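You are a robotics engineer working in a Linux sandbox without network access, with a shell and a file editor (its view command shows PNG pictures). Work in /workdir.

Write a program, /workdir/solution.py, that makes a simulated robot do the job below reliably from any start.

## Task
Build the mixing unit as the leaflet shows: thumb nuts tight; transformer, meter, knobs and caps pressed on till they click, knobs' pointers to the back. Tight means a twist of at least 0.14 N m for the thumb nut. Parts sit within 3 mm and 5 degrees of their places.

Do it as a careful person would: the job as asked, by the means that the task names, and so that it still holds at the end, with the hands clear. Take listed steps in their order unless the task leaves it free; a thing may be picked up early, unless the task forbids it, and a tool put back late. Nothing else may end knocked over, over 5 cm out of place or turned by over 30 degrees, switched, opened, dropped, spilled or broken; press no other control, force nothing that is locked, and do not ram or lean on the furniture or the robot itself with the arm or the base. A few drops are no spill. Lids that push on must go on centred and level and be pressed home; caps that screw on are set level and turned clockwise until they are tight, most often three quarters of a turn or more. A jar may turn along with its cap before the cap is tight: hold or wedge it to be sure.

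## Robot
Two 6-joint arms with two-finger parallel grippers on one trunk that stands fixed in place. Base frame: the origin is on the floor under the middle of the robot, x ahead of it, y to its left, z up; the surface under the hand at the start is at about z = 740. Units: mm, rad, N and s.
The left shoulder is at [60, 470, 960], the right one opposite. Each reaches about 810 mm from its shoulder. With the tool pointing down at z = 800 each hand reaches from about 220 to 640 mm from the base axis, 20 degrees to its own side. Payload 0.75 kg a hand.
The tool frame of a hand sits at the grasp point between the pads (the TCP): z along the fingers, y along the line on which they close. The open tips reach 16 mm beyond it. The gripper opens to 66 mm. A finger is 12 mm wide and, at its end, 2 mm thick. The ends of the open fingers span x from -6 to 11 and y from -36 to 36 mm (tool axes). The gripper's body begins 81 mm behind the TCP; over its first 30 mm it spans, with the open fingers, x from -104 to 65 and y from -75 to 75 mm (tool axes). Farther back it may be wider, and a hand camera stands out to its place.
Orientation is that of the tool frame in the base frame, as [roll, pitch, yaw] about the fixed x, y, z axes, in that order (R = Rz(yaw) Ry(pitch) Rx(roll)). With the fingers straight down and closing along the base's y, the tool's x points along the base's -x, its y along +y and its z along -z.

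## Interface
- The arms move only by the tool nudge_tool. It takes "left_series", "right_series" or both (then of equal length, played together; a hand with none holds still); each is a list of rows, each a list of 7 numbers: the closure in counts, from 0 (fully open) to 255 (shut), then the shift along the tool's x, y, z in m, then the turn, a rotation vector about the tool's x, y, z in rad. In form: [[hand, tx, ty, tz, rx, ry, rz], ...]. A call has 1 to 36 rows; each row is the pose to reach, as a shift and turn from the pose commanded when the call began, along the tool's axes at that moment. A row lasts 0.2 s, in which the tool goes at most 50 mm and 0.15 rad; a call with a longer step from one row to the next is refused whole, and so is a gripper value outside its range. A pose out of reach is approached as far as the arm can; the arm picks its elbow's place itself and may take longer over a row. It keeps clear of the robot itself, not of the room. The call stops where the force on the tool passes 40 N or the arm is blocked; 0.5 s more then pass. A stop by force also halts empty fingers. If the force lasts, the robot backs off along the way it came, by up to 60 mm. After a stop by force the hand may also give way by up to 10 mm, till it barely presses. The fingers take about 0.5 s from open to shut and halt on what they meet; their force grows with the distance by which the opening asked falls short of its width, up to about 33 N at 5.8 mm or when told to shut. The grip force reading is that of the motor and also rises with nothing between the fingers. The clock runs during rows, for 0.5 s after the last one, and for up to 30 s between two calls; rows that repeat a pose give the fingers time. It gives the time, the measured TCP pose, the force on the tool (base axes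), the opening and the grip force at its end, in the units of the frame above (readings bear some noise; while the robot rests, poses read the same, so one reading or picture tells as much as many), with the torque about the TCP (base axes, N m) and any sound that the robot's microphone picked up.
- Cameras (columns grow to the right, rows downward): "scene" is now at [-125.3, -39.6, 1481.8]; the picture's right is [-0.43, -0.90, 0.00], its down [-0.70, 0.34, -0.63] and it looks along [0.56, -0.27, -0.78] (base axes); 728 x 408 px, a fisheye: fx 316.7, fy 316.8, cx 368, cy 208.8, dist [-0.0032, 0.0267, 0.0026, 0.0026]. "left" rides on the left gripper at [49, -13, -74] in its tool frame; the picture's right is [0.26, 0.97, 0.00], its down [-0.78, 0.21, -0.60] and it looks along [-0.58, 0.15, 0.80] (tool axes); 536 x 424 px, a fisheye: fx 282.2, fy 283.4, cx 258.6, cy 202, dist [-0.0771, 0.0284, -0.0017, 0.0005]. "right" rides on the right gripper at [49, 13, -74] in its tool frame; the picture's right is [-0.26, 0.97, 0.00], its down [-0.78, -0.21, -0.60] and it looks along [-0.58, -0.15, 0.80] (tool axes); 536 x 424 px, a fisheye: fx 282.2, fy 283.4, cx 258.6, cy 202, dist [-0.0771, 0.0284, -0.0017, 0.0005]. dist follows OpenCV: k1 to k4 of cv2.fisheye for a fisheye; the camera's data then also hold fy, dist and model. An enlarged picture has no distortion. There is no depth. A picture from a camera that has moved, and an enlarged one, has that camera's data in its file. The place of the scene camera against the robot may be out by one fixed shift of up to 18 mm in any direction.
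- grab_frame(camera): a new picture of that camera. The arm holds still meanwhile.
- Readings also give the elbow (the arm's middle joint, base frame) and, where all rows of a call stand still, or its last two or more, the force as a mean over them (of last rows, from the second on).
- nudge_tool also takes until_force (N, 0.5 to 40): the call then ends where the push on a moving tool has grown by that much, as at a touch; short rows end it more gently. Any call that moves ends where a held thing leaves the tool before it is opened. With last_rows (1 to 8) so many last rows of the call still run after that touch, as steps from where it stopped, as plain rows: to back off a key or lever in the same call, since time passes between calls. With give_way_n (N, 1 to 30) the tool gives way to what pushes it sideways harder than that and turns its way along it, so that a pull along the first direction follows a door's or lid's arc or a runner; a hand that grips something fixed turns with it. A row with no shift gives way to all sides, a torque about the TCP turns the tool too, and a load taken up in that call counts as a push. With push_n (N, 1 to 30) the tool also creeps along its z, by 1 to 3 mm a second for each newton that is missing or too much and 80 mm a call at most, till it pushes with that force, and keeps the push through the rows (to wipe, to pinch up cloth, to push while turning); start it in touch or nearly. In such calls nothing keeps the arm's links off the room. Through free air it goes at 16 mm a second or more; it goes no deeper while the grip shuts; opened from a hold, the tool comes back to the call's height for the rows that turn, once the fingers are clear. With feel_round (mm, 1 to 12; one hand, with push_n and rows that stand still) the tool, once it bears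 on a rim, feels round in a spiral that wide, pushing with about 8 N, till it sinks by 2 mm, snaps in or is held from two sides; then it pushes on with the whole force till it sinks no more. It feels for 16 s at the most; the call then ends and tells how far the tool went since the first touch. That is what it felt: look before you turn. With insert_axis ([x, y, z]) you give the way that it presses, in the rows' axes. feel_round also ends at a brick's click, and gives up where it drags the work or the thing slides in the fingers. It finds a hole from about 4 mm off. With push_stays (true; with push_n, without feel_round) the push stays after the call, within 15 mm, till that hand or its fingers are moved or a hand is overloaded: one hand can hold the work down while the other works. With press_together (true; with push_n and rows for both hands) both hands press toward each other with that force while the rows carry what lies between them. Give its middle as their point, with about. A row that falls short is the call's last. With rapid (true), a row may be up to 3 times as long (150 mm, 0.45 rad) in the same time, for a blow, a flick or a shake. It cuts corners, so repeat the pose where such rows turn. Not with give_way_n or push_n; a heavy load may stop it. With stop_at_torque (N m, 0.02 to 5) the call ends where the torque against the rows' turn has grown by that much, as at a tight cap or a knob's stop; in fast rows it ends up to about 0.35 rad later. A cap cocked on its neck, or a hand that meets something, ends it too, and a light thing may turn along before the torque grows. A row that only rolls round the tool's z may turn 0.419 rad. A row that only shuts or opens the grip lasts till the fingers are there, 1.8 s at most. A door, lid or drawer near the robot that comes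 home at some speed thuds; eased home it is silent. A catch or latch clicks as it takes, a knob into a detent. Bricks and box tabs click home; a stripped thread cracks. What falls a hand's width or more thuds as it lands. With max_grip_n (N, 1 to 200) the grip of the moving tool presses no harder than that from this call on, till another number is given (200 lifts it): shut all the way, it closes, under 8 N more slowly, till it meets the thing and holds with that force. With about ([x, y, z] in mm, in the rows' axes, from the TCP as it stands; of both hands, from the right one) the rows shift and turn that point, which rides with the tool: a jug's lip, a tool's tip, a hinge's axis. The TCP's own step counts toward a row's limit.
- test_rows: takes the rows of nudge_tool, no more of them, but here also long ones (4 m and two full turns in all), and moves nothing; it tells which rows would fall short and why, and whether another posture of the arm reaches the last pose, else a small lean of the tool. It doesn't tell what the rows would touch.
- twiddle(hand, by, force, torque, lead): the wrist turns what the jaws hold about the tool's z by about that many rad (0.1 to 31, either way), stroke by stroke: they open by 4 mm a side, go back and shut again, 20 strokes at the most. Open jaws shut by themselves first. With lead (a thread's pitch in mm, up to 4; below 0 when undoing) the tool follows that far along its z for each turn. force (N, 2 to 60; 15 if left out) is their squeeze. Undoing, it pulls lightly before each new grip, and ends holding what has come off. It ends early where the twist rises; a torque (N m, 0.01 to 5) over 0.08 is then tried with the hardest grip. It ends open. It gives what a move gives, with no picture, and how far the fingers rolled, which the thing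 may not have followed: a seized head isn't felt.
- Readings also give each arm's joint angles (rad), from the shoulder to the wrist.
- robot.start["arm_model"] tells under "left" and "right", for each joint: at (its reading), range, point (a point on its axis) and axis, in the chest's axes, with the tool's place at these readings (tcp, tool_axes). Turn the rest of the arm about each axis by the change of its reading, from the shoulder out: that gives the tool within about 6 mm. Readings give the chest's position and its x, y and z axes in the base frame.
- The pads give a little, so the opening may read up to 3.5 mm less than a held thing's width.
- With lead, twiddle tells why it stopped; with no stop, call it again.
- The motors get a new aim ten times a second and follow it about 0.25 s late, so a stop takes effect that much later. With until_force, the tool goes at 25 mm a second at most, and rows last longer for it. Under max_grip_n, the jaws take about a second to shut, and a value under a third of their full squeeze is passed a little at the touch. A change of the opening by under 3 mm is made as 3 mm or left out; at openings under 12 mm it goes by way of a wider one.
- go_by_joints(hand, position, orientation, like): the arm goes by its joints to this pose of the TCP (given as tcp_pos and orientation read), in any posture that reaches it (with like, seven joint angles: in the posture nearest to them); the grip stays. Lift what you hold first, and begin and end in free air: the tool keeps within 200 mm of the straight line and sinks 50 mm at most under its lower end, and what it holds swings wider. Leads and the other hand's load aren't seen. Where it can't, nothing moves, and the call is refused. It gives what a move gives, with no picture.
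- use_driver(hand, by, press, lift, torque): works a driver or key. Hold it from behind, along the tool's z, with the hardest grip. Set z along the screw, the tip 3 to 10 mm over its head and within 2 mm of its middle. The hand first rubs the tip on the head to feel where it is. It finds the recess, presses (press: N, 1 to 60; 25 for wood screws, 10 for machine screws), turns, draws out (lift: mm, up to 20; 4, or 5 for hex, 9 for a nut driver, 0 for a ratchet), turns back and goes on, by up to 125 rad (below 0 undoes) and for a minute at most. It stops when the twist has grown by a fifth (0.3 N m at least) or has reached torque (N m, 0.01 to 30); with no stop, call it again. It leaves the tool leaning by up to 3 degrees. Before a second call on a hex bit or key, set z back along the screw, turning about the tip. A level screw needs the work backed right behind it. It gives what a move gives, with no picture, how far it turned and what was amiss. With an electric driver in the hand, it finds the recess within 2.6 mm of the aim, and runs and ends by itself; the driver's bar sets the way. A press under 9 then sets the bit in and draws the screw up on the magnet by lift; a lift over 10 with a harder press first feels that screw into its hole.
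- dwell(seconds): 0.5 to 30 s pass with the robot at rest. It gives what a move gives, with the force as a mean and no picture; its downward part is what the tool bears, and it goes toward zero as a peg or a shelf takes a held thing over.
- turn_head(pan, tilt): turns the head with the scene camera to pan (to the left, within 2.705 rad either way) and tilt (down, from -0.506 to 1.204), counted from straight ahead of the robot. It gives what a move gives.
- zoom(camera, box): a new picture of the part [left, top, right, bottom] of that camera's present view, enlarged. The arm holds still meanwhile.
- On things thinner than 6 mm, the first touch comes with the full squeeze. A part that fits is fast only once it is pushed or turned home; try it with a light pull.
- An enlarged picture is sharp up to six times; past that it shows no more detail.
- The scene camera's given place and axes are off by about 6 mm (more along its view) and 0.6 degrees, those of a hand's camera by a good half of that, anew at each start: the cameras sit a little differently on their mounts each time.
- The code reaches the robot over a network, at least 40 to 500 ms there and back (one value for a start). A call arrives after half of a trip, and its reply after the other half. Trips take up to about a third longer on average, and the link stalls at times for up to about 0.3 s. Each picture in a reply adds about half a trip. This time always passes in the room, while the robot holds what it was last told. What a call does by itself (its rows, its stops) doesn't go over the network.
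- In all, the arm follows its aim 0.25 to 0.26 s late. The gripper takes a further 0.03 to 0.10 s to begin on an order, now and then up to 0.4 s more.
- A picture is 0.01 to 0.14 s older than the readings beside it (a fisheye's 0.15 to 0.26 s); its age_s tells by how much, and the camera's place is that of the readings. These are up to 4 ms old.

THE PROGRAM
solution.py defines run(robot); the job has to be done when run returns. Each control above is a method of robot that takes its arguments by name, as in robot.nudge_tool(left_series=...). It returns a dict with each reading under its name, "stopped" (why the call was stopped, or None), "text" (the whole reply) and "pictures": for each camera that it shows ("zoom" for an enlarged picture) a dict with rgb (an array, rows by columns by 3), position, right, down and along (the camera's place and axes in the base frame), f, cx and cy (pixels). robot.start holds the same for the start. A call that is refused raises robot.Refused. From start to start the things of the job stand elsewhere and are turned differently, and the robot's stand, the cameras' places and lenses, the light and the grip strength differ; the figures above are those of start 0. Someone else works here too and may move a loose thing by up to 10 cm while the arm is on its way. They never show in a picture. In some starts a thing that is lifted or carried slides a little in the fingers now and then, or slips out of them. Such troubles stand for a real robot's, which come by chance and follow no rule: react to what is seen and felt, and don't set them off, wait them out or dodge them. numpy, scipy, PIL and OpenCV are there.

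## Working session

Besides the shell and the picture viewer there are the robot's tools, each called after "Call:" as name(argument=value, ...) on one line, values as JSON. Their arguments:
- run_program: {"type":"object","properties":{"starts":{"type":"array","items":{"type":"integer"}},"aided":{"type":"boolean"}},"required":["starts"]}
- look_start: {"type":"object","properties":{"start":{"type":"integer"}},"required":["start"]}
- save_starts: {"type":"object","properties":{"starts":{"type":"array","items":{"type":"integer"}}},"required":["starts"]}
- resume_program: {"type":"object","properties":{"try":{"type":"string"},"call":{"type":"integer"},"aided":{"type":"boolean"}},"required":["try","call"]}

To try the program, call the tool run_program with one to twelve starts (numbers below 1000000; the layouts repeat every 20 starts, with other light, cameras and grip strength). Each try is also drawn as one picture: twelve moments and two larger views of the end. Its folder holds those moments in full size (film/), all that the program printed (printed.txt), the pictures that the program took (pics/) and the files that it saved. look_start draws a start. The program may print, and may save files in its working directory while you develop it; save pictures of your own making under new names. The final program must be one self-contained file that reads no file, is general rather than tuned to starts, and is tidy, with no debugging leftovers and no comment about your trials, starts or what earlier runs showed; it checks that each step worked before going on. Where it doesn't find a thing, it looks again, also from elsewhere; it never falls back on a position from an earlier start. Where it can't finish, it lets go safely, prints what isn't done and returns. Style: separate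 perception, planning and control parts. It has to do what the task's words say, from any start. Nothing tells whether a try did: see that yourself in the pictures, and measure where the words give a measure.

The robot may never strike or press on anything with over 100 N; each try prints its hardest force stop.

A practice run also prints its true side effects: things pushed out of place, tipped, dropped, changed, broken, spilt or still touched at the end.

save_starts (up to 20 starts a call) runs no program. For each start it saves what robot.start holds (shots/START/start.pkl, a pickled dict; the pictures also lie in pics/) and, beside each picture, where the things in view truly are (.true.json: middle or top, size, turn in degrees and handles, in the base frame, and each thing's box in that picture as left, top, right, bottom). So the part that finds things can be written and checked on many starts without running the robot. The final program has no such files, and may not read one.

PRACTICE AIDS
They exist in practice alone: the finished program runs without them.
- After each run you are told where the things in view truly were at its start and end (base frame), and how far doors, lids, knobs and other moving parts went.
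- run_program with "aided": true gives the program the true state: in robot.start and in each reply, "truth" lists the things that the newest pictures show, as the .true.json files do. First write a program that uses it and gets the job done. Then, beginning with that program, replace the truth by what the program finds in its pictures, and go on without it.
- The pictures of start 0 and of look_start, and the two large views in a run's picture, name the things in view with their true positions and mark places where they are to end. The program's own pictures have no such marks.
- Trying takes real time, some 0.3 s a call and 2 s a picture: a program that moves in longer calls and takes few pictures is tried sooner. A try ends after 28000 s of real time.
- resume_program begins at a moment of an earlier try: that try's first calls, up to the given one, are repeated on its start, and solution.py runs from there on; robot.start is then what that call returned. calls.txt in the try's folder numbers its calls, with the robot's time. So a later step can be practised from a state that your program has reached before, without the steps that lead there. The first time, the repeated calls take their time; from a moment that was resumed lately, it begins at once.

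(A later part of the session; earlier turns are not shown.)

```bash
cd /workdir; wc -l src/*.py; ls dev backup runs | head -120; mkdir -p backup/src_1020 && cp src/*.py backup/src_1020/
```

```text
   117 src/a_geometry.py
   121 src/b_shape.py
   294 src/c_things.py
   286 src/d_vision.py
    96 src/f_kinematics.py
    91 src/g_cameras.py
   191 src/h_control.py
    84 src/i_survey.py
   220 src/j_parts.py
   172 src/k_planning.py
   194 src/l_grips.py
   210 src/m_bench.py
   452 src/n_hand.py
   261 src/p_job.py
  2789 total
backup:
src_0
src_0630
src_0700
src_0745
src_0800
src_0845
src_0910

dev:
Tscene.npy
base0.py
build.py
d4.pkl
dips.py
e1.py
e10.py
e11.py
e12.py
e13.py
e14.py
e15.py
e16.py
e17.py
e18.py
e2.py
e3.py
e4.py
e5.py
e6.py
e7.py
e8.py
e9.py
ed.py
g1.py
g10.py
g11.py
g12.py
g13.py
g14.py
g15.py
g16.py
g2.py
g3.py
g4.py
g5.py
g6.py
g7.py
g8.py
g9.py
h1.py
h2.py
h3.py
h4.py
h5.py
h6.py
h7.py
lay.py
lib.py
m1.py
m2.py
m3.py
m4.py
mont.py
names.py
o
p1.py
p2.py
p3.py
p4.py
p5.py
p6.py
p7.py
p8.py
q1.py
q2.py
q3.py
q4.py
r1.py
r2.py
r3.py
r4.py
rect.py
s1.py
s2.py
s3.py
s4.py
t
tail.py

runs:
002_start1
003_start1
004_start1
005_start1
006_start1
007_start1
007_start21
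008_start1
009_start0
009_start11
009_start26
010_start31
010_start46
011_start100
011_start101
011_start103
011_start106
011_start116
011_start119
012_start106
013_start106
014_start101
014_start103
014_start106
014_start115
015_start115
016_start106
017_start106
018_start106
```

```bash
cd /workdir; cat src/h_control.py src/k_planning.py
```

```text
# =====================================================================================
# Control: moving one soft arm to true poses
# =====================================================================================

STIFFNESS = np.array([90.0, 330.0, 300.0, 25.0, 130.0, 10.0])
SCATTER = np.array([0.9, 1.5, 3.0, 1.5, 2.5, 1.7]) * 1e-3
NO_LOAD = (np.zeros(3), np.zeros(3))
ROW_SHIFT, ROW_TURN, MOST_ROWS = 48.0, 0.14, 36


class Arm:
    """One arm with its hand. Its joints stop short of their aims, so each move allows for that lag."""

    def __init__(self, robot, name):
        self.robot, self.name = robot, name
        self.linkage = Linkage(name)
        self.calibration = Calibration(self.linkage)
        self.reply = robot.start
        self.read = self.aim = self._read_pose()
        self.aim_is_known = False
        self.closure = 0
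        self.trim = np.zeros((2, 6))
        self.load = NO_LOAD
        self.clicks = 0

    def reading(self, key):
        return self.reply[f"{self.name}_{key}"]

    def _read_pose(self):
        return pose(Rotation.from_euler("xyz", self.reading("orientation")).as_matrix(), self.reading("tcp_pos"))

    def _take(self, reply, aim):
        """Notes a reply; gives whether the call ran freely to its end."""
        self.reply = reply
        self.read = self._read_pose()
        self.aim = self.read if reply["stopped"] else aim
        self.aim_is_known &= not reply["stopped"]
        self.clicks += any(sound in reply["text"].lower() for sound in ("click", "snap"))
        return not reply["stopped"] and "leant on" not in reply["text"]

    @property
    def joints(self):
        return self.linkage.inverse(self.read)

    @property
    def tool(self):
        return self.calibration.true_pose(self.joints)

    @property
    def shoulder(self):
        return self.linkage.shoulder + self.calibration.errors[:3]

    @property
    def opening(self):
        return self.reading("opening")

    def jacobian(self, q, point):
        origins, axes, read = self.linkage.frames(q)
        return twists(origins, axes, apply(read, point))

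    def give(self, q, point, force):
        """How far each joint yields to a force in N on a point of the tool."""
        return force @ self.jacobian(q, point)[:3] / 1000 / STIFFNESS

    def lag(self, q, way):
        """Where each joint comes to rest against its aim when it moves this way (1, -1, or 0 for not at all)."""
        reach = norm(self.linkage.wrist_offset(self.linkage.forward(q))[:2])
        sag = np.array([0, 4.5 + 0.0335 * reach, 5, 0, 1, 0]) * 1e-3 + self.give(q, *self.load)
        friction = np.array([2.3, 4.5 + 0.018 * reach, 6, 2.8, 4, 2.5]) * 1e-3
        return sag - way * friction + ((1 + way) * self.trim[0] + (1 - way) * self.trim[1]) / 2

    def send(self, aims, **options):
        """Runs rows to these commanded poses, with more rows where a step is too long."""
        path = [self.aim]
        for T in aims:
            shift, turn = gap(T, path[-1])
            n = int(max(shift / ROW_SHIFT, turn / ROW_TURN) / (3 if options.get("rapid") else 1)) + 1
            path += [blend(path[-1], T, k / n) for k in range(1, n + 1)]
        for first in range(1, len(path), MOST_ROWS):
            chunk = path[first:first + MOST_ROWS]
            rows = [[int(self.closure), *(D[:3, 3] / 1000).tolist(), *rotvec(D).tolist()]
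                    for D in inv(self.aim) @ np.array(chunk)]
            if not self._take(self.robot.nudge_tool(**{f"{self.name}_series": rows}, **options), chunk[-1]):
                return False
        return True

    def set_aim_anew(self):
        """Rows count from the aim, which a stop leaves unknown. A move by the joints, to where they are, sets it."""
        q = self.joints
        aim = self.linkage.forward(q - self.lag(q, 0))
        with suppress(self.robot.Refused):
            reply = self.robot.go_by_joints(hand=self.name, position=aim[:3, 3].tolist(), like=np.insert(q, 2, 0).tolist(),
                                            orientation=Rotation.from_matrix(aim[:3, :3]).as_euler("xyz").tolist())
            self.aim_is_known = True
            self._take(reply, aim)

    def swing(self, stops):
        """Goes through free air, by the joints' straight way from one stop to the next; gives whether it got there."""
        path = [self.joints]
        for q in stops:
            poses = [self.linkage.forward(between) for between in np.linspace(path[-1], q, 9)]
            shift, turn = np.sum([gap(a, b) for a, b in zip(poses, poses[1:])], 0)
            rows = max(shift / 55, turn / 0.22) + min(max(shift / 10, turn / 0.05), 3)
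            path += list(path[-1] + np.outer(1 - np.cos(np.linspace(0, np.pi, int(rows) + 2)[1:]), q - path[-1]) / 2)
        return self.follow(path[1:], free=False, rapid=True) and gap(self.read, poses[-1])[0] < 20

    def follow(self, path, free=True, **options):
        """Leads the joints along a path. At its end the aims go to the middle of the friction, where nothing creeps."""
        if not self.aim_is_known:
            self.set_aim_anew()
        stops = np.array([self.joints, *path])
        ways = np.sign(np.diff(stops, axis=0)) * (np.ptp(stops, axis=0) > 3e-4)
        aims = [q - self.lag(q, way) for q, way in zip([*stops, stops[-1]], [ways[0], *ways, 0])]
        done = self.send([self.linkage.forward(q) for q in aims], **options)
        if done and free and self.aim_is_known:
            miss = np.clip(self.joints - stops[-1], -0.01, 0.01)
            self.trim += 0.3 * miss * np.array([ways[-1] > 0, ways[-1] < 0])
        return done

    def glide(self, T, stride=12.0, **how):
        """Goes straight to a true pose, and slows down towards it."""
        start = self.tool
        shift, turn = gap(T, start)
        shares = 1 - np.linspace(1, 0, int(max(shift, 200 * turn) / stride) + 3)[1:] ** 2
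        return self.follow([self.calibration.joints_for(blend(start, T, share)) for share in shares], **how)

    def settle(self, T, point=PAD, lever=25.0, within=0.0, tries=5):
        """Sets a point of the tool right for a dip, with the few joints that do it best.

        A turn counts as much as it moves something lever mm from the point.
        """
        for _ in range(tries):
            q = self.joints
            J = self.jacobian(q, point)
            weights = np.diag([1, 1, 0.35, lever / 2, lever / 2, lever])
            weights[:2, 2] = -J[:2, 1] / J[2, 1]
            wanted = weights @ difference(T @ pose(p=point), self.tool @ pose(p=point))
            choices = []
            for used in grid(*[(0, 1)] * 6):
                A = weights @ J * used
                step = np.linalg.solve(A.T @ A + 100 * np.eye(6), A.T @ wanted)
                choices.append((norm(A @ step - wanted) ** 2 + norm(A * SCATTER) ** 2 + 100 * step @ step, step))
            step = min(choices, key=lambda choice: choice[0])[1]
            log('      settle', wanted, step * 1e3)
            if norm(wanted) < within or not step.any():
                break
            self.follow([q + 0.7 * step, q + step])

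    def dipped(self, q, depth):
        """The joints after the shoulder alone has lowered the tool; no other move is as true to its line."""
        return q - np.eye(6)[1] * depth / self.jacobian(q, PAD)[2, 1]

    def before_dip(self, T, depth):
        return self.calibration.true_pose(self.dipped(self.calibration.joints_for(T), -depth))

    def dip(self, depth):
        q = self.joints
        return self.follow([self.dipped(q, d) for d in np.linspace(0, depth, int(abs(depth) / 2.5) + 2)[1:]], free=False)

    def sink(self, depth):
        """Goes straight down from where it is, as far as it can."""
        return self.glide(shifted(self.tool, -depth * EZ), 4.0, free=False)

    def press(self, T, force):
        """Goes down to a true pose just below, bears on with about so many N, and eases off."""
        q = self.calibration.joints_for(T)
        give = self.give(q, PAD, -force * EZ)
        way = np.tanh((q - self.calibration.joints_for(shifted(T, EZ * 5))) / 0.002)
        aims = [q - self.lag(q, way) + share * give for share in (0, 0.25, 0.5, 0.75, 1, 1, 1, 0.5)]
        return self.send([self.linkage.forward(aim) for aim in [*aims, q - self.lag(q, 0)]])

    def spin(self, T, centre, angle, shift=np.zeros(3), **options):
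        """Turns the hand from a true pose, clockwise about the upright through a point, and shifts it on the way."""
        shares = np.linspace(0, 1, int(abs(angle) / 0.38) + 2)[1:]
        path = [self.calibration.joints_for(shifted(turned(T, rz(-angle * s), centre), shift * s)) for s in shares]
        return self.follow(path, free=False, rapid=True, **options)

    def twist(self, angle):
        """Winds the wrist's aim on clockwise; gives the torque against that in N m."""
        self.send([self.aim @ pose(rz(angle))] * 4)
        return self.reading("torque")[2]

    def open_to(self, opening):
        self.closure = int(np.clip(round(255 * (1 - opening / FULL_OPENING)), 0, 255))
        self.send([self.aim] * 3)

    def shut(self):
        self.open_to(0.0)
        return self.opening


# =====================================================================================
# Planning: what an arm can reach without touching anything, and the way there
# =====================================================================================

WRIST_REACH = 596.0
CRUISE_HEIGHT, CRUISE_ROOM = 890.0, 24.0
JOINT_MARGIN = np.array([0.1, 0.04, 0.1, 0.1, 0.1, 0.15])


def finger_skin():
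    """Rows of x, z and outward distance that cover a finger."""
    rows = []
    for z in (TIP, 14, 10, 5, 0, -7, -15, -25, -35, -46, -58, -70):
        front = np.interp(z, (-81, -46, -30, TIP), (22, 28, 18.3, 9.1))
        back = np.interp(z, (-50, TIP), (-25, -1))
        thick = np.interp(z, (-30, TIP), (18.4, 1.6))
        rows += [(x, z, outward) for x in np.linspace(back, front, 3 if z > -10 else 5) for outward in (0, thick)]
    return np.array(rows)


FINGER_SKIN = finger_skin()
RAIL = grid([-26, 0, 26], np.linspace(-76, 76, 11), [-73, -103])
BRACKET = grid(np.linspace(-121, -40, 6), [-26, 0, 26], [-93, -116, -140])
CAMERA = grid([45, 65], [-27, 0, 27], [-68, -97])
HAND_SKIN = np.vstack([RAIL, BRACKET, CAMERA])


def finger_points(opening):
    return np.hstack([finger_point(side, opening, *FINGER_SKIN.T) for side in (1, -1)]).T


def distance_to(obstacles, points, near=60.0):
    """The least distance from the points to the obstacles, up to near."""
    least = near
    for shape, T in obstacles:
        local = (points - T[:3, 3]) @ T[:3, :3]
        close = local[((local > shape.bounds[0] - least) & (local < shape.bounds[1] + least)).all(1)]
        if len(close):
            least = min(least, shape.distance(close).min())
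    return least


def arm_room(arm, T, obstacles, near=30.0):
    """The room left round the body of the hand and the forearm when the tool is at T."""
    elbow, wrist = arm.linkage.frames(arm.linkage.inverse(T))[0][2:4]
    links = np.vstack([np.linspace(elbow, wrist, 13), np.linspace(wrist, apply(T, (0, 0, -125)), 4)])
    return min(distance_to(obstacles, apply(T, HAND_SKIN), near), distance_to(obstacles, links, near + 38) - 38)


def arm_blockers(arm):
    """Rough shapes for what an arm hides from the head."""
    joints, _, T = arm.linkage.frames(arm.joints)
    chain = [joints[0] - EZ * 150, joints[0], joints[2], joints[3], apply(T, (0, 0, -90))]
    blockers = [(hand_shape(arm.opening), arm.tool, -4.0)]
    for a, b in zip(chain, chain[1:]):
        link = Shape(1e3)
        link.cylinder(0, 0, -40, norm(b - a) + 40, 105)
        blockers.append((link, pose(turn_onto(EZ, b - a), a), 0.0))
    return blockers


def finger_room(T, opening, obstacles, near=30.0):
    return distance_to(obstacles, apply(T, finger_points(opening)), near)


def joint_room(arm, T):
    """How far, in rad, a pose is from the ends of the joints' ranges; negative where it is out of reach."""
    T = shifted(T, arm.linkage.shoulder - arm.shoulder)
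    spare = WRIST_REACH - norm(arm.linkage.wrist_offset(T))
    if spare < 0:
        return spare
    q = arm.linkage.inverse(T)
    return min((q - JOINT_RANGE[:, 0] - JOINT_MARGIN).min(), (JOINT_RANGE[:, 1] - q - JOINT_MARGIN).min(),
               q[4] - 0.3, 1.7 - abs(q[3]))


def is_free(arm, T, opening, obstacles, room):
    return (joint_room(arm, T) > 0 and arm_room(arm, T, obstacles, room) >= room
            and finger_room(T, opening, obstacles, room) >= room)


def free_turn(arm, T, centre, sense, obstacles):
    """How far the hand can turn about the upright through a point; sense is 1 for clockwise and -1 for the other way."""
    def is_blocked(P):
        return abs(arm.linkage.inverse(P)[5]) > 2.8 or arm_room(arm, P, obstacles, 12) < 12

    angles = sense * np.arange(0, 5.8, 0.1)
    return next((a for a, b in zip(angles, angles[1:]) if is_blocked(turned(T, rz(-b), centre))), angles[-1])


def bearing(arm, point):
    return heading(point - arm.linkage.shoulder)


def view_pose(mount, point, distance, R, through=(14, 0, 16)):
    """The tool's pose at which its camera sees a point from this far, in line with a point of the tool."""
    eye = mount[:3, 3]
    return pose(R, point - R @ (eye + unit(through - eye) * distance))


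def drawn_in(arm, towards, radius, height):
    return pose(tool_axes(towards), (arm.linkage.shoulder + rz(towards) @ (radius, 0, 0)) * (1, 1, 0) + EZ * height)


def way_room(arm, start, goal, obstacles, load):
    """The least room for the arm, and for the fingers with their load, along the joints' straight way."""
    a, b = arm.calibration.joints_for(start), arm.calibration.joints_for(goal)
    shift, turn = gap(start, goal)[0], np.abs(b - a).max()
    carried = np.vstack([finger_points(arm.opening), *load])
    return np.min([(arm_room(arm, T, obstacles, 40), distance_to(obstacles, apply(T, carried), 40))
                   for T in map(arm.calibration.true_pose, np.linspace(a, b, int(np.ceil(max(shift / 15, turn / 0.12))) + 1))], 0)


def raised(arm, T, height):
    """A pose lifted to a height, and drawn towards the shoulder as far as the arm needs that."""
    T = shifted(T, EZ * max(height - T[2, 3], 0))
    inward = unit((arm.shoulder - T[:3, 3]) * (1, 1, 0))
    return next((P for P in (shifted(T, inward * d) for d in range(0, 50, 8)) if joint_room(arm, P) > 0), T)


def way_out(arm, T, height, obstacles, load):
    """Poses that lead up from T, to this height at least, and away from the walls, till there is room to swing."""
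    for level in (height, T[2, 3] + 30, CRUISE_HEIGHT):
        P = raised(arm, T, max(level, height))
        if way_room(arm, P, P, obstacles, load).min() > CRUISE_ROOM + 4:
            return [P]
    aside = (shifted(P, rz(towards) @ (36, 0, 15)) for towards in np.arange(8) * np.pi / 4)
    return [P, max((Q for Q in aside if joint_room(arm, Q) > 0), default=P,
                   key=lambda Q: min(arm_room(arm, Q, obstacles, 60), finger_room(Q, arm.opening, obstacles, 60)))]


def route(arm, goal, obstacles, load=()):
    """Poses that lead from where the arm is up into free air, across, and down to the goal; or None."""
    ends = (arm.tool, goal)
    near = [drawn_in(arm, bearing(arm, T[:3, 3]), 270, 960) for T in ends]
    middle = drawn_in(arm, arm.linkage.sense * 50 * DEG, 400, 950)
    best = (0.55, None)
    for height, stops in [(0, []), (CRUISE_HEIGHT, []), (CRUISE_HEIGHT + 40, []),
                          *((CRUISE_HEIGHT, stops) for stops in ([middle], near[:1], near[1:], near))]:
        up, down = (way_out(arm, T, height, obstacles, load) for T in ends)
        across = [up[-1], *stops, down[-1]]
        needed = np.clip(0.85 * np.min([way_room(arm, T, T, obstacles, load) for T in (up[-1], down[-1])], 0), 3, CRUISE_ROOM)
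        share = np.min([way_room(arm, a, b, obstacles, load) / needed for a, b in zip(across, across[1:])])
        if share > best[0]:
            best = (share, [*up, *stops, *down[::-1], goal])
        if share >= 1:
            break
    return best[1]


def calibration_views(arm, mount, targets, obstacles, count):
    """Pairs of a target and a pose that sees it, in postures as unlike each other as can be."""
    random = np.random.default_rng(0)
    views = []
    for tries in range(6000):
        if tries > 500 and len(views) > 60:
            break
        target = targets[random.integers(len(targets))]
        point = target.T[:3, 3] + EZ * 15
        ahead = bearing(arm, point)
        R = tool_axes(ahead + random.uniform(-2.6, 2.6), random.uniform(0, 40 * DEG), random.uniform(-np.pi, np.pi))
        T = view_pose(mount, point, random.uniform(200, 330), R)
        steep = unit(apply(T, mount[:3, 3]) - point)[2] > 0.62
        if steep and is_free(arm, T, FULL_OPENING, obstacles, 45):
            views.append((target, T))
    joints = np.array([arm.linkage.inverse(T) for _, T in views]) * (2, 2, 1.5, 1, 1, 0.4)
    chosen = [int(np.linalg.norm(joints - joints.mean(0), axis=1).argmin())]
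    while len(chosen) < min(count, len(views)):
        chosen.append(int(np.linalg.norm(joints[:, None] - joints[chosen], axis=2).min(1).argmax()))
    return [views[i] for i in chosen]
```

```bash
cd /workdir; cat src/n_hand.py
```

```text
# =====================================================================================
# Control: what a hand does with its arm and its camera
# =====================================================================================

SEARCH = [(0, 0), (0, 0), (0.9, 0), (-0.9, 0), (0, 0.9), (0, -0.9), (0, 0), (1.1, 1.1), (-1.1, -1.1), (1.1, -1.1),
          (-1.1, 1.1)]
CARRY_HEIGHT = 76.0
PRESSES = (8, 15, 22, 29, 35)
SHOVES = (3, 6, 9, 13, 18)
ENTERED = 1.2
BEARING_TORQUE, TIGHT, TWIST_STEP = 0.15, 0.23, 0.05


class Hand:
    def __init__(self, bench, name):
        self.bench, self.name = bench, name
        self.arm = Arm(bench.robot, name)
        self.camera = HandCamera(bench.robot, self.arm)
        self.parked = False
        self.held = self.hold = self.grip = None

    # ----- free air -----

    def park_pose(self):
        return drawn_in(self.arm, (-60 if self.name == "left" else -100) * DEG, 185, 1000)

    def draw_back(self):
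        """Clears the head's view before anything is known: first straight back from the walls, then in."""
        self.arm.send([shifted(self.arm.aim, (-120, 15 * self.arm.linkage.sense, 0))])
        self.arm.swing([self.arm.linkage.inverse(self.park_pose())])
        self.parked = True

    def park(self):
        if not self.parked:
            self._go(self.park_pose())
            self.parked = True

    def travel(self, goal):
        """Goes through free air to a pose, with the other arm out of the way."""
        for other in self.bench.hands:
            if other is not self:
                other.park()
        self.parked = False
        self._go(goal)

    def _go(self, goal):
        load = [apply(self.hold, self.held.shape.rows[::8, :3])] if self.held else []
        stops = route(self.arm, goal, self.bench.obstacles(), load)
        if stops is None:
            raise Trouble("there is no free way for the arm")
        if not self.arm.swing([self.arm.calibration.joints_for(T) for T in stops]):
            raise Trouble("the arm was stopped on its way")

    def glide(self, T):
        if not self.arm.glide(T):
            raise Trouble("the hand was stopped on its way")

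    def rise(self):
        self.glide(clear_above(self.arm.tool, self.arm.opening, self.bench.obstacles()))

    def calibrate(self):
        """Learns where the camera sits, and where the hand truly is, from looks at the large things."""
        arm, camera = self.arm, self.camera
        arm.calibration, camera.mount = Calibration(arm.linkage), camera.given_mount
        views = calibration_views(arm, camera.mount, self.bench.fixtures, self.bench.obstacles(), 10)
        self.travel(views[0][1])
        fingers = []
        for opening in (46, 30, 14):
            arm.open_to(opening)
            fingers.append(camera.finger_view())
        score = camera.find_mount(fingers)
        log('mount', score, difference(camera.mount, camera.given_mount) * SC)
        if score < 0.6:
            raise Trouble(f"the {self.name} camera does not make out its fingers")
        arm.open_to(0)
        shots = []
        for fixture, T in views:
            self.travel(T)
            shots.append((fixture, fixture.T, camera.wide().in_frame(arm.tool), arm.joints))
        self.bench.look_from_head()
        if any(gap(fixture.T, T)[0] > 3 for fixture, T, *_ in shots):
            raise Trouble("something was moved during the calibration")
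        for reach, rolls in ((45, (-0.05, 0, 0.05)), (20, (0,)), (8, (0,))):
            sightings = []
            for fixture, T, picture, q in shots:
                view = picture.in_frame(inv(arm.calibration.true_pose(q)))
                fit = locate(fixture.shape, T, [view], [8, 8, 8, 0.05, 0.05, 0.05], reach, rolls, view.camera[:3, 3])
                if fit.score > 0.6:
                    sightings.append((q, T @ inv(fit.T) @ view.camera))
            misfits = arm.calibration.learn(sightings, camera.mount) if sightings else np.zeros(0)
            log('misfits', misfits, 'hand', arm.calibration.errors[18:] * SC)
        if (misfits < 3.5).sum() < max(5, 0.7 * len(shots)):
            raise Trouble(f"the {self.name} camera does not see things where the head saw them")

    # ----- looks -----

    def sight(self, fixture, wide=None):
        """The pose of the case, the board or the panel as the hand sees it from where it is."""
        wide = wide or self.camera.wide()
        fits = []
        for reach, rolls in ((12, (0,)), (50, (0, 0.06, -0.06, 0.13, -0.13))):
            if not fits or fits[0].score < fixture.sure:
                fits.append(locate(fixture.shape, fixture.T, [wide], [6, 6, 2, 0.012, 0.012, 0.04], reach, rolls))
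        fit = max(fits, key=lambda fit: fit.score)
        log('    sight', fixture.name, [round(f.score, 2) for f in fits], fit.count, difference(fit.T, fixture.T) * SC)
        snap(wide, [(fixture.shape, fit.T)], 'sight')
        if fit.score < max(fixture.sure - 0.09, 0.6) or fit.count < 60:
            raise Trouble(f"the {fixture.name} is not where it was")
        fixture.T = laid_flat(fit.T)
        return fit.T

    def close_up(self, point, width):
        return self.camera.enlarged(self.camera.wide(), point, width)

    def follow_up(self, thing):
        """Where a thing lies just now, as seen from over it."""
        if isinstance(thing, Fixture):
            return self.sight(thing)
        picture = self.close_up(thing.centre, 70)
        fit = track(thing.kind, thing.T, picture, [4, 4, 0.8, 0.02, 0.02, 0.2], 7)
        log('    track', round(fit.score, 2), difference(fit.T, thing.T) * SC)
        snap(picture, [(thing.shape, fit.T)], 'track')
        if fit.score < 0.55:
            raise Trouble(f"the {thing.name} is not where it was")
        thing.T = nearest_turn(thing.period, fit.T, thing.T)
        return thing.T

    def check_hold(self, also=None):
        """Measures how the held thing lies in the hand; gives a wide picture and a close one that also shows a point."""
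        if self.arm.opening < self.grip.width - 4.5:
            raise Trouble(f"the {self.held.name} has slipped out of the fingers")
        wide, tool = self.camera.wide(), self.arm.tool
        if isinstance(self.held, Fixture):
            close = wide
            picture = wide.in_frame(tool)
            fit = fit_held(self.held, self.hold, picture)
        else:
            middle = apply(tool @ self.hold, self.held.kind.middle)
            close = self.camera.enlarged(wide, *((middle, 62) if also is None else (0.6 * middle + 0.4 * also, 85)))
            picture = close.in_frame(tool)
            fit = track(self.held.kind, self.hold, picture, [2, 0.5, 0.8, 0.02, 0.04, 0.1], 4)
            fit.T = nearest_turn(self.held.period, fit.T, self.hold)
        log('    hold', round(fit.score, 2), difference(fit.T @ inv(self.hold) @ pose(p=PAD), pose(p=PAD)) * SC, self.arm.opening)
        snap(picture, [(self.held.shape, fit.T)], 'hold')
        if fit.score < (self.held.sure - 0.15 if close is wide else 0.45):
            raise Trouble(f"the {self.held.name} is not in the hand as it should be")
        self.hold = fit.T
        for picture in (wide, close):
            picture.blockers = picture.blockers + [(self.held.shape, tool @ self.hold, 1.5)]
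        return wide, close

    # ----- taking and leaving -----

    def take(self, thing, grip):
        """Comes down on a thing, shuts the fingers on it and lifts it."""
        arm = self.arm
        thing.inspected = False
        T = thing.T @ grip.coming
        self.travel(clear_above(T, grip.opening, self.bench.obstacles()))
        arm.open_to(grip.opening)
        planned = thing.T
        seen = self.follow_up(thing)
        T = shifted(turned(T, rz(rotvec(seen @ inv(planned))[2]), apply(T, PAD)), apply(seen @ grip.coming, PAD) - apply(T, PAD))
        if gap(seen, planned)[1] > 0.3 or arm_room(arm, T, self.bench.obstacles()) < 7:
            raise Trouble(f"the {thing.name} does not lie as it seemed to")
        self.glide(shifted(T, way_up(T) * 14))
        self.glide(shifted(T, way_up(T) * 1.0))
        arm.settle(T, within=1.3, tries=2)
        log('    at grip', difference(arm.tool @ pose(p=PAD), T @ pose(p=PAD)) * SC)
        miss = norm(apply(arm.tool, PAD) - apply(T, PAD))
        if grip.sink:
            arm.dip(arm.tool[2, 3] - T[2, 3] + grip.sink)
        if miss > 4.5 or not -4 < arm.shut() - grip.width < 2.5:
            log('    shut', arm.opening, grip.width)
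            arm.open_to(grip.opening)
            self.rise()
            raise Trouble(f"the fingers did not close on the {thing.name} as they should")
        self.held, self.grip = thing, grip
        self.hold = as_held(grip, inv(arm.tool) @ seen)
        if isinstance(thing, Fixture):
            arm.load = (self.hold[:3, 3], -thing.weight * EZ)
        self.glide(shifted(T, EZ * HOVER))
        self.check_hold()

    def let_go(self):
        """Opens the fingers and rises from what they held."""
        arm = self.arm
        self.held.T = arm.tool @ self.hold
        self.held, arm.load = None, NO_LOAD
        arm.open_to(arm.opening + FINGER_GAP)
        self.rise()

    def put_down(self, goal):
        T = goal @ inv(self.hold)
        (self.glide if isinstance(self.held, Fixture) else self.travel)(shifted(T, EZ * HOVER))
        self.glide(shifted(T, EZ * 5))
        self.arm.dip(self.arm.tool[2, 3] - T[2, 3] + 1.5)
        log('    put', difference(self.arm.tool @ self.hold, goal) * SC)
        self.let_go()

    def back_off(self):
        """Rises clear of the work; with the board or the panel it returns to over where that lay."""
        arm = self.arm
        if self.held and arm.opening < self.grip.width - 4.5:
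            if self.held in self.bench.parts:
                self.bench.parts.remove(self.held)
                self.bench.lost_at = arm.tool[:3, 3] * (1, 1, 0) + EZ * MAT_TOP
            self.held, arm.load = None, NO_LOAD
        if isinstance(self.held, Fixture):
            try:
                self.carry_to(self.held.T)
            except Trouble:
                self.put_back_blindly()
        elif not self.parked and arm.tool[2, 3] < MAT_TOP + 125:
            self.glide(shifted(arm.tool, EZ * (MAT_TOP + 125 - arm.tool[2, 3])))

    def put_back_blindly(self):
        """Takes the board or the panel back to where it lay, however it hangs in the hand."""
        self.hold = shifted(inv(self.grip.G), -self.grip.sink / 2 * EZ)
        high = shifted(self.held.T @ inv(self.hold), EZ * 125)
        self.glide(shifted(self.arm.tool, EZ * (high[2, 3] - self.arm.tool[2, 3])))
        self.glide(high)
        self.put_down(self.held.T)

    def carry_to(self, goal):
        """Levels the board or the panel, and carries it over all that stands on the mat to over a pose."""
        for _ in range(4):
            hold = self.hold
            self.glide(laid_flat(self.arm.tool @ hold, MAT_TOP + CARRY_HEIGHT) @ inv(hold))
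            self.check_hold()
            if gap(hold, self.hold)[1] < 0.03:
                break
        self.glide(laid_flat(goal, MAT_TOP + CARRY_HEIGHT) @ inv(self.hold))

    def put_aside(self):
        bench, thing = self.bench, self.held
        if isinstance(thing, Fixture):
            places = (shifted(thing.T, d) for d in sorted(grid(*[np.arange(-60, 61, 15)] * 2, [0]), key=norm))
            goal = next((T for T in places if distance_to(bench.things(), footprint(thing, T)) > 6), thing.T)
            self.carry_to(goal)
        else:
            spots = free_spots(bench.right.arm, bench.mat, bench.things(), thing.centre)
            poses, costs = resting_goals(thing.kind, spots)(self.grip)
            costs = costs + awkwardness(self.arm, poses @ inv(self.hold))
            goal = next((poses[i] for i in np.argsort(costs) if can_reach_in(
                self.arm, poses[i] @ inv(self.hold), self.grip.width + FINGER_GAP, bench.obstacles())), thing.T)
        self.put_down(goal)

    # ----- fitting -----

    def height_over(self, seat):
        return (self.arm.tool @ self.hold)[2, 3] - seat[2, 3]

    def dip_into(self, seat, entry, depth, lever, clearance=4.5):
        """Sets the held thing right over a seat, which it meets entry mm higher up, and lowers it by depth from there.

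        A first dip through free air shows how much of a dip the shoulder's friction withholds.
        """
        arm = self.arm
        ready = arm.before_dip(shifted(seat @ inv(self.hold), EZ * entry), clearance)
        if gap(ready, arm.tool)[0] > 4:
            self.glide(ready)
        arm.settle(ready, self.hold[:3, 3], lever, within=0.35)
        arm.dip(self.height_over(seat) - entry - 1.2)
        withheld = np.clip(self.height_over(seat) - entry - 1.2, 0, 3)
        log('      withheld', round(self.height_over(seat) - entry - 1.2, 2), difference(arm.tool @ self.hold, seat)[:2])
        arm.dip(self.height_over(seat) - entry + depth + withheld)

    def enter_fixture(self, place, entry, clearance, aside):
        """Lowers the board or the panel into its place in the case, which shows best when it is so far aside."""
        arm, case = self.arm, self.bench.case
        for offset in SEARCH:
            self.glide(shifted(case.T @ place @ inv(self.hold), aside + EZ * entry))
            seat = self.sight(case, self.check_hold()[0]) @ place
            self.dip_into(shifted(seat, (*offset, 0)), entry, 4.5, 110.0, clearance)
            self.check_hold()
            log('   dip', offset, difference(arm.tool @ self.hold, seat) * SC, arm.reading('contact_force'))
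            if self.height_over(seat) < entry - 2.3:
                arm.sink(self.height_over(seat) + 2)
                self.check_hold()
                log('   sunk', difference(arm.tool @ self.hold, seat) * SC)
                if apply(arm.tool @ self.hold, self.held.corners)[:, 2].max() - seat[2, 3] < 0.6 * entry:
                    return
            self.glide(shifted(arm.tool, EZ * (entry + 15 - self.height_over(seat))))
            self.check_hold()
        raise Trouble(f"the {self.held.name} does not go in")

    def enter_part(self, seat, place):
        """Sets the held part on its seat, in the turn that the place has, and pushes it home."""
        arm, case = self.arm, self.bench.case
        shape = seat.shape_on(case.shape)

        def beside():
            T = case.T @ place @ inv(self.hold)
            return shifted(T, EZ * (seat.entry + 12) - unit(T[:3, 0] * (1, 1, 0)) * (seat.kind.size.max() / 2 + 12))

        def aim():
            self.glide(beside())
            point = apply(case.T @ place, EZ * seat.entry)
            wide, close = self.check_hold(point)
            T = self.sight(case, wide)
            fit = fit_seat(shape, T, close, point)
            log('    seat', round(fit.score, 2), fit.count, difference(fit.T, T)[:3], fit.sigma[:3])
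            snap(close, [(shape, fit.T)], 'seat')
            return (fit.T if fit.score > 0.45 else T) @ place

        self.travel(shifted(beside(), EZ * 25))
        for offset in SEARCH:
            if offset == (0, 0):
                T = aim()
            clicks = arm.clicks
            self.dip_into(shifted(T, (*offset, 0)), seat.entry, 3.5, 12.0)
            log('   dip', offset, 'sunk', round(seat.entry - self.height_over(T), 2), difference(arm.tool @ self.hold, T) * SC, arm.reading('contact_force'))
            if self.height_over(T) < seat.entry - ENTERED:
                arm.sink(self.height_over(T) - 3 * (seat.kind is NUT))
                log('   sunk', difference(arm.tool @ self.hold, T) * SC)
                if seat.kind in (KNOB, MASTER) and arm.clicks == clicks:
                    self.turn_pointer(T)
                if seat.kind is not NUT and (arm.clicks > clicks or self.press(self.height_over(T))):
                    return
                self.check_hold()
                if self.height_over(T) < seat.entry - ENTERED - 1:
                    return
            arm.dip(self.height_over(T) - seat.entry - 3.5)
        raise Trouble(f"the {self.held.name} does not go in")

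    def turn_pointer(self, seat):
        """Turns the held knob on its shaft till it points as its seat does."""
        for _ in range(3):
            self.check_hold()
            knob = self.arm.tool @ self.hold
            off = rotvec(knob @ inv(seat))[2]
            log('   pointer', round(off / DEG, 1))
            if abs(off) < 2 * DEG:
                break
            self.arm.spin(self.arm.tool, knob[:3, 3], off)

    def press(self, depth):
        """Presses so far down, harder each time; gives whether something clicked."""
        T, clicks = shifted(self.arm.tool, -EZ * depth), self.arm.clicks
        for force in PRESSES:
            free = self.arm.press(T, force)
            log('   press', force, difference(self.arm.tool, T) * SC, self.arm.reading('contact_force'), self.arm.clicks - clicks)
            if self.arm.clicks > clicks or not free:
                break
        return self.arm.clicks > clicks

    def come_down(self, point, opening, leans):
        """Brings the fingertips to a point on the unit, with as little turning as there is room for."""
        arm, around = self.arm, self.bench.obstacles(*self.bench.parts)
        poses = np.array([Grip(point, yaw, lean, 0.0).G for yaw in np.arange(0, 360, 15) * DEG for lean in leans])
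        costs = awkwardness(arm, poses) + [0.3 * gap(T, arm.tool)[1] for T in poses]
        T = next((T for T in poses[np.argsort(costs)] if can_reach_in(arm, T, opening, around)), None)
        if T is None:
            raise Trouble("the hand can't reach down there")
        self.travel(shifted(T, EZ * HOVER))
        arm.open_to(opening)
        self.glide(shifted(T, EZ * 14))
        self.glide(T)

    def press_top(self, part, depth):
        """Presses with the shut fingers on a part that stands so far proud; gives whether it clicked."""
        self.come_down(apply(part.T, EZ * (part.kind.height + 3)), 0.0, UPRIGHT_LEANS)
        clicked = self.press(depth + 3)
        self.rise()
        self.arm.open_to(45)
        return clicked

    def look_at_mounted(self, part, seat):
        """The pose of a part against the seat that it has been set on, or None if it is not to be seen there."""
        case = self.bench.case
        wide = self.camera.wide()
        T = self.sight(case, wide) @ seat.place
        close = self.camera.enlarged(wide, apply(T, part.kind.middle), 62)
        close.blockers = close.blockers + [(case.shape, T @ inv(seat.place), -0.3)]
        fits = [track(part.kind, T @ pose(p=EZ * height), close, [0.7, 0.7, 3, 0.015, 0.015, 0.1], 1.5)
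                for height in np.linspace(0, seat.entry, 3)]
        fit = max(fits, key=lambda fit: fit.score)
        part.T = nearest_turn(part.kind.period, fit.T, T)
        log('   mounted', part.name, [round(f.score, 2) for f in fits], difference(part.T, T) * SC, [(t['centre'], t['foot_top_z'], t['yaw'], t['tilt']) for t in RB.lasttruth if norm(np.array(t['centre']) - part.centre) < 22 and part.kind.name in t['name']])
        snap(close, [(part.shape, fit.T)], 'mounted')
        return inv(T) @ part.T if fit.score > 0.6 else None

    def screw_down(self, nut):
        """Runs a nut down its stud in strokes till it bears, and tightens it."""
        arm, around, home = self.arm, self.bench.obstacles(), nut.centre
        wide_open = NUT.size[0] + 10

        def round_nut():
            return Grip(nut.centre - EZ * 4, heading(-arm.tool[:, 0]), 0.0, 0.0).G

        self.come_down(nut.centre - EZ * 4, wide_open, [0.0])
        bears, limit = False, BEARING_TORQUE
        for stroke in range(20):
            arm.spin(round_nut(), nut.centre, free_turn(arm, round_nut(), nut.centre, -1, around))
            fit = track(NUT, nut.T, self.close_up(nut.centre, 70), [3, 3, 1, 0.005, 0.005, 0.1], 6)
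            if fit.score < 0.55:
                raise Trouble("the thumb nut is no longer between the fingers")
            nut.T = fit.T
            arm.settle(round_nut(), within=0.8, tries=3)
            if abs(arm.shut() - NUT.size[0]) > 4:
                raise Trouble("the fingers did not close on the thumb nut")
            if bears and self.tighten():
                arm.open_to(wide_open)
                return self.rise()
            back = np.clip(home - nut.centre, (-3, -3, 0), (3, 3, 0)) * (1, 1, 0) - EZ * 0.7
            turn = free_turn(arm, arm.tool, nut.centre, 1, around)
            bears = not arm.spin(arm.tool, nut.centre, turn, back, stop_at_torque=limit) or stroke > 9
            log('   stroke', round(fit.score, 2), nut.centre - home, round(turn, 1), bears, arm.reading('torque'), arm.opening, round(arm.joints[5], 1))
            if arm.opening < NUT.size[0] - 6:
                raise Trouble("the fingers have slipped off the thumb nut")
            limit = min(limit + 0.015 * bears, 0.2)
            arm.open_to(wide_open)
        raise Trouble("the thumb nut does not get tight")

    def tighten(self):
        """Twists on in small steps while something resists; gives whether it has withstood the full twist twice in a row.

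        The fingers pass on that much only just after the nut's flats, so they may have to slip on to the next.
        """
        torques = [0.0]
        while min(torques[-2:]) < TIGHT and len(torques) < (24 if max(torques) > 0.11 else 8):
            torques.append(self.arm.twist(TWIST_STEP))
        log('   tighten', torques)
        return min(torques[-2:]) >= TIGHT

    def shove(self, case, goal):
        """Slides the case along its length to a pose, with the open fingers against one of its walls."""
        arm = self.arm
        sense = np.sign((inv(case.T) @ goal)[0, 3])
        around = self.bench.obstacles()
        P = next((P for P in shoving_poses(case.shape, sense)
                  if all(can_reach_in(arm, T @ P, FULL_OPENING, obstacles)
                         for T, obstacles in ((case.T, around), (goal, around[:2])))), None)
        if P is None:
            raise Trouble("the case is out of reach")
        self.travel(case.T @ shifted(P, EZ * 45))
        arm.open_to(FULL_OPENING)
        self.glide(self.sight(case) @ P)
        touching = shifted(P, sense * 12 * EX)
        way = sense * goal[:3, 0]
        for force in SHOVES:
            arm.load = (PAD, -force * way)
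            free = arm.glide(goal @ touching, 7.0, free=False)
            log('   shove', force, difference(arm.tool, goal @ touching) * SC, arm.reading('contact_force'))
            if not free or way @ (goal @ touching - arm.tool)[:3, 3] < 3:
                break
        arm.load = NO_LOAD
        case.T = laid_flat(arm.tool @ inv(touching))
        self.glide(shifted(arm.tool, -way * 12))
        self.glide(shifted(arm.tool, EZ * 45))
        self.sight(case)
```

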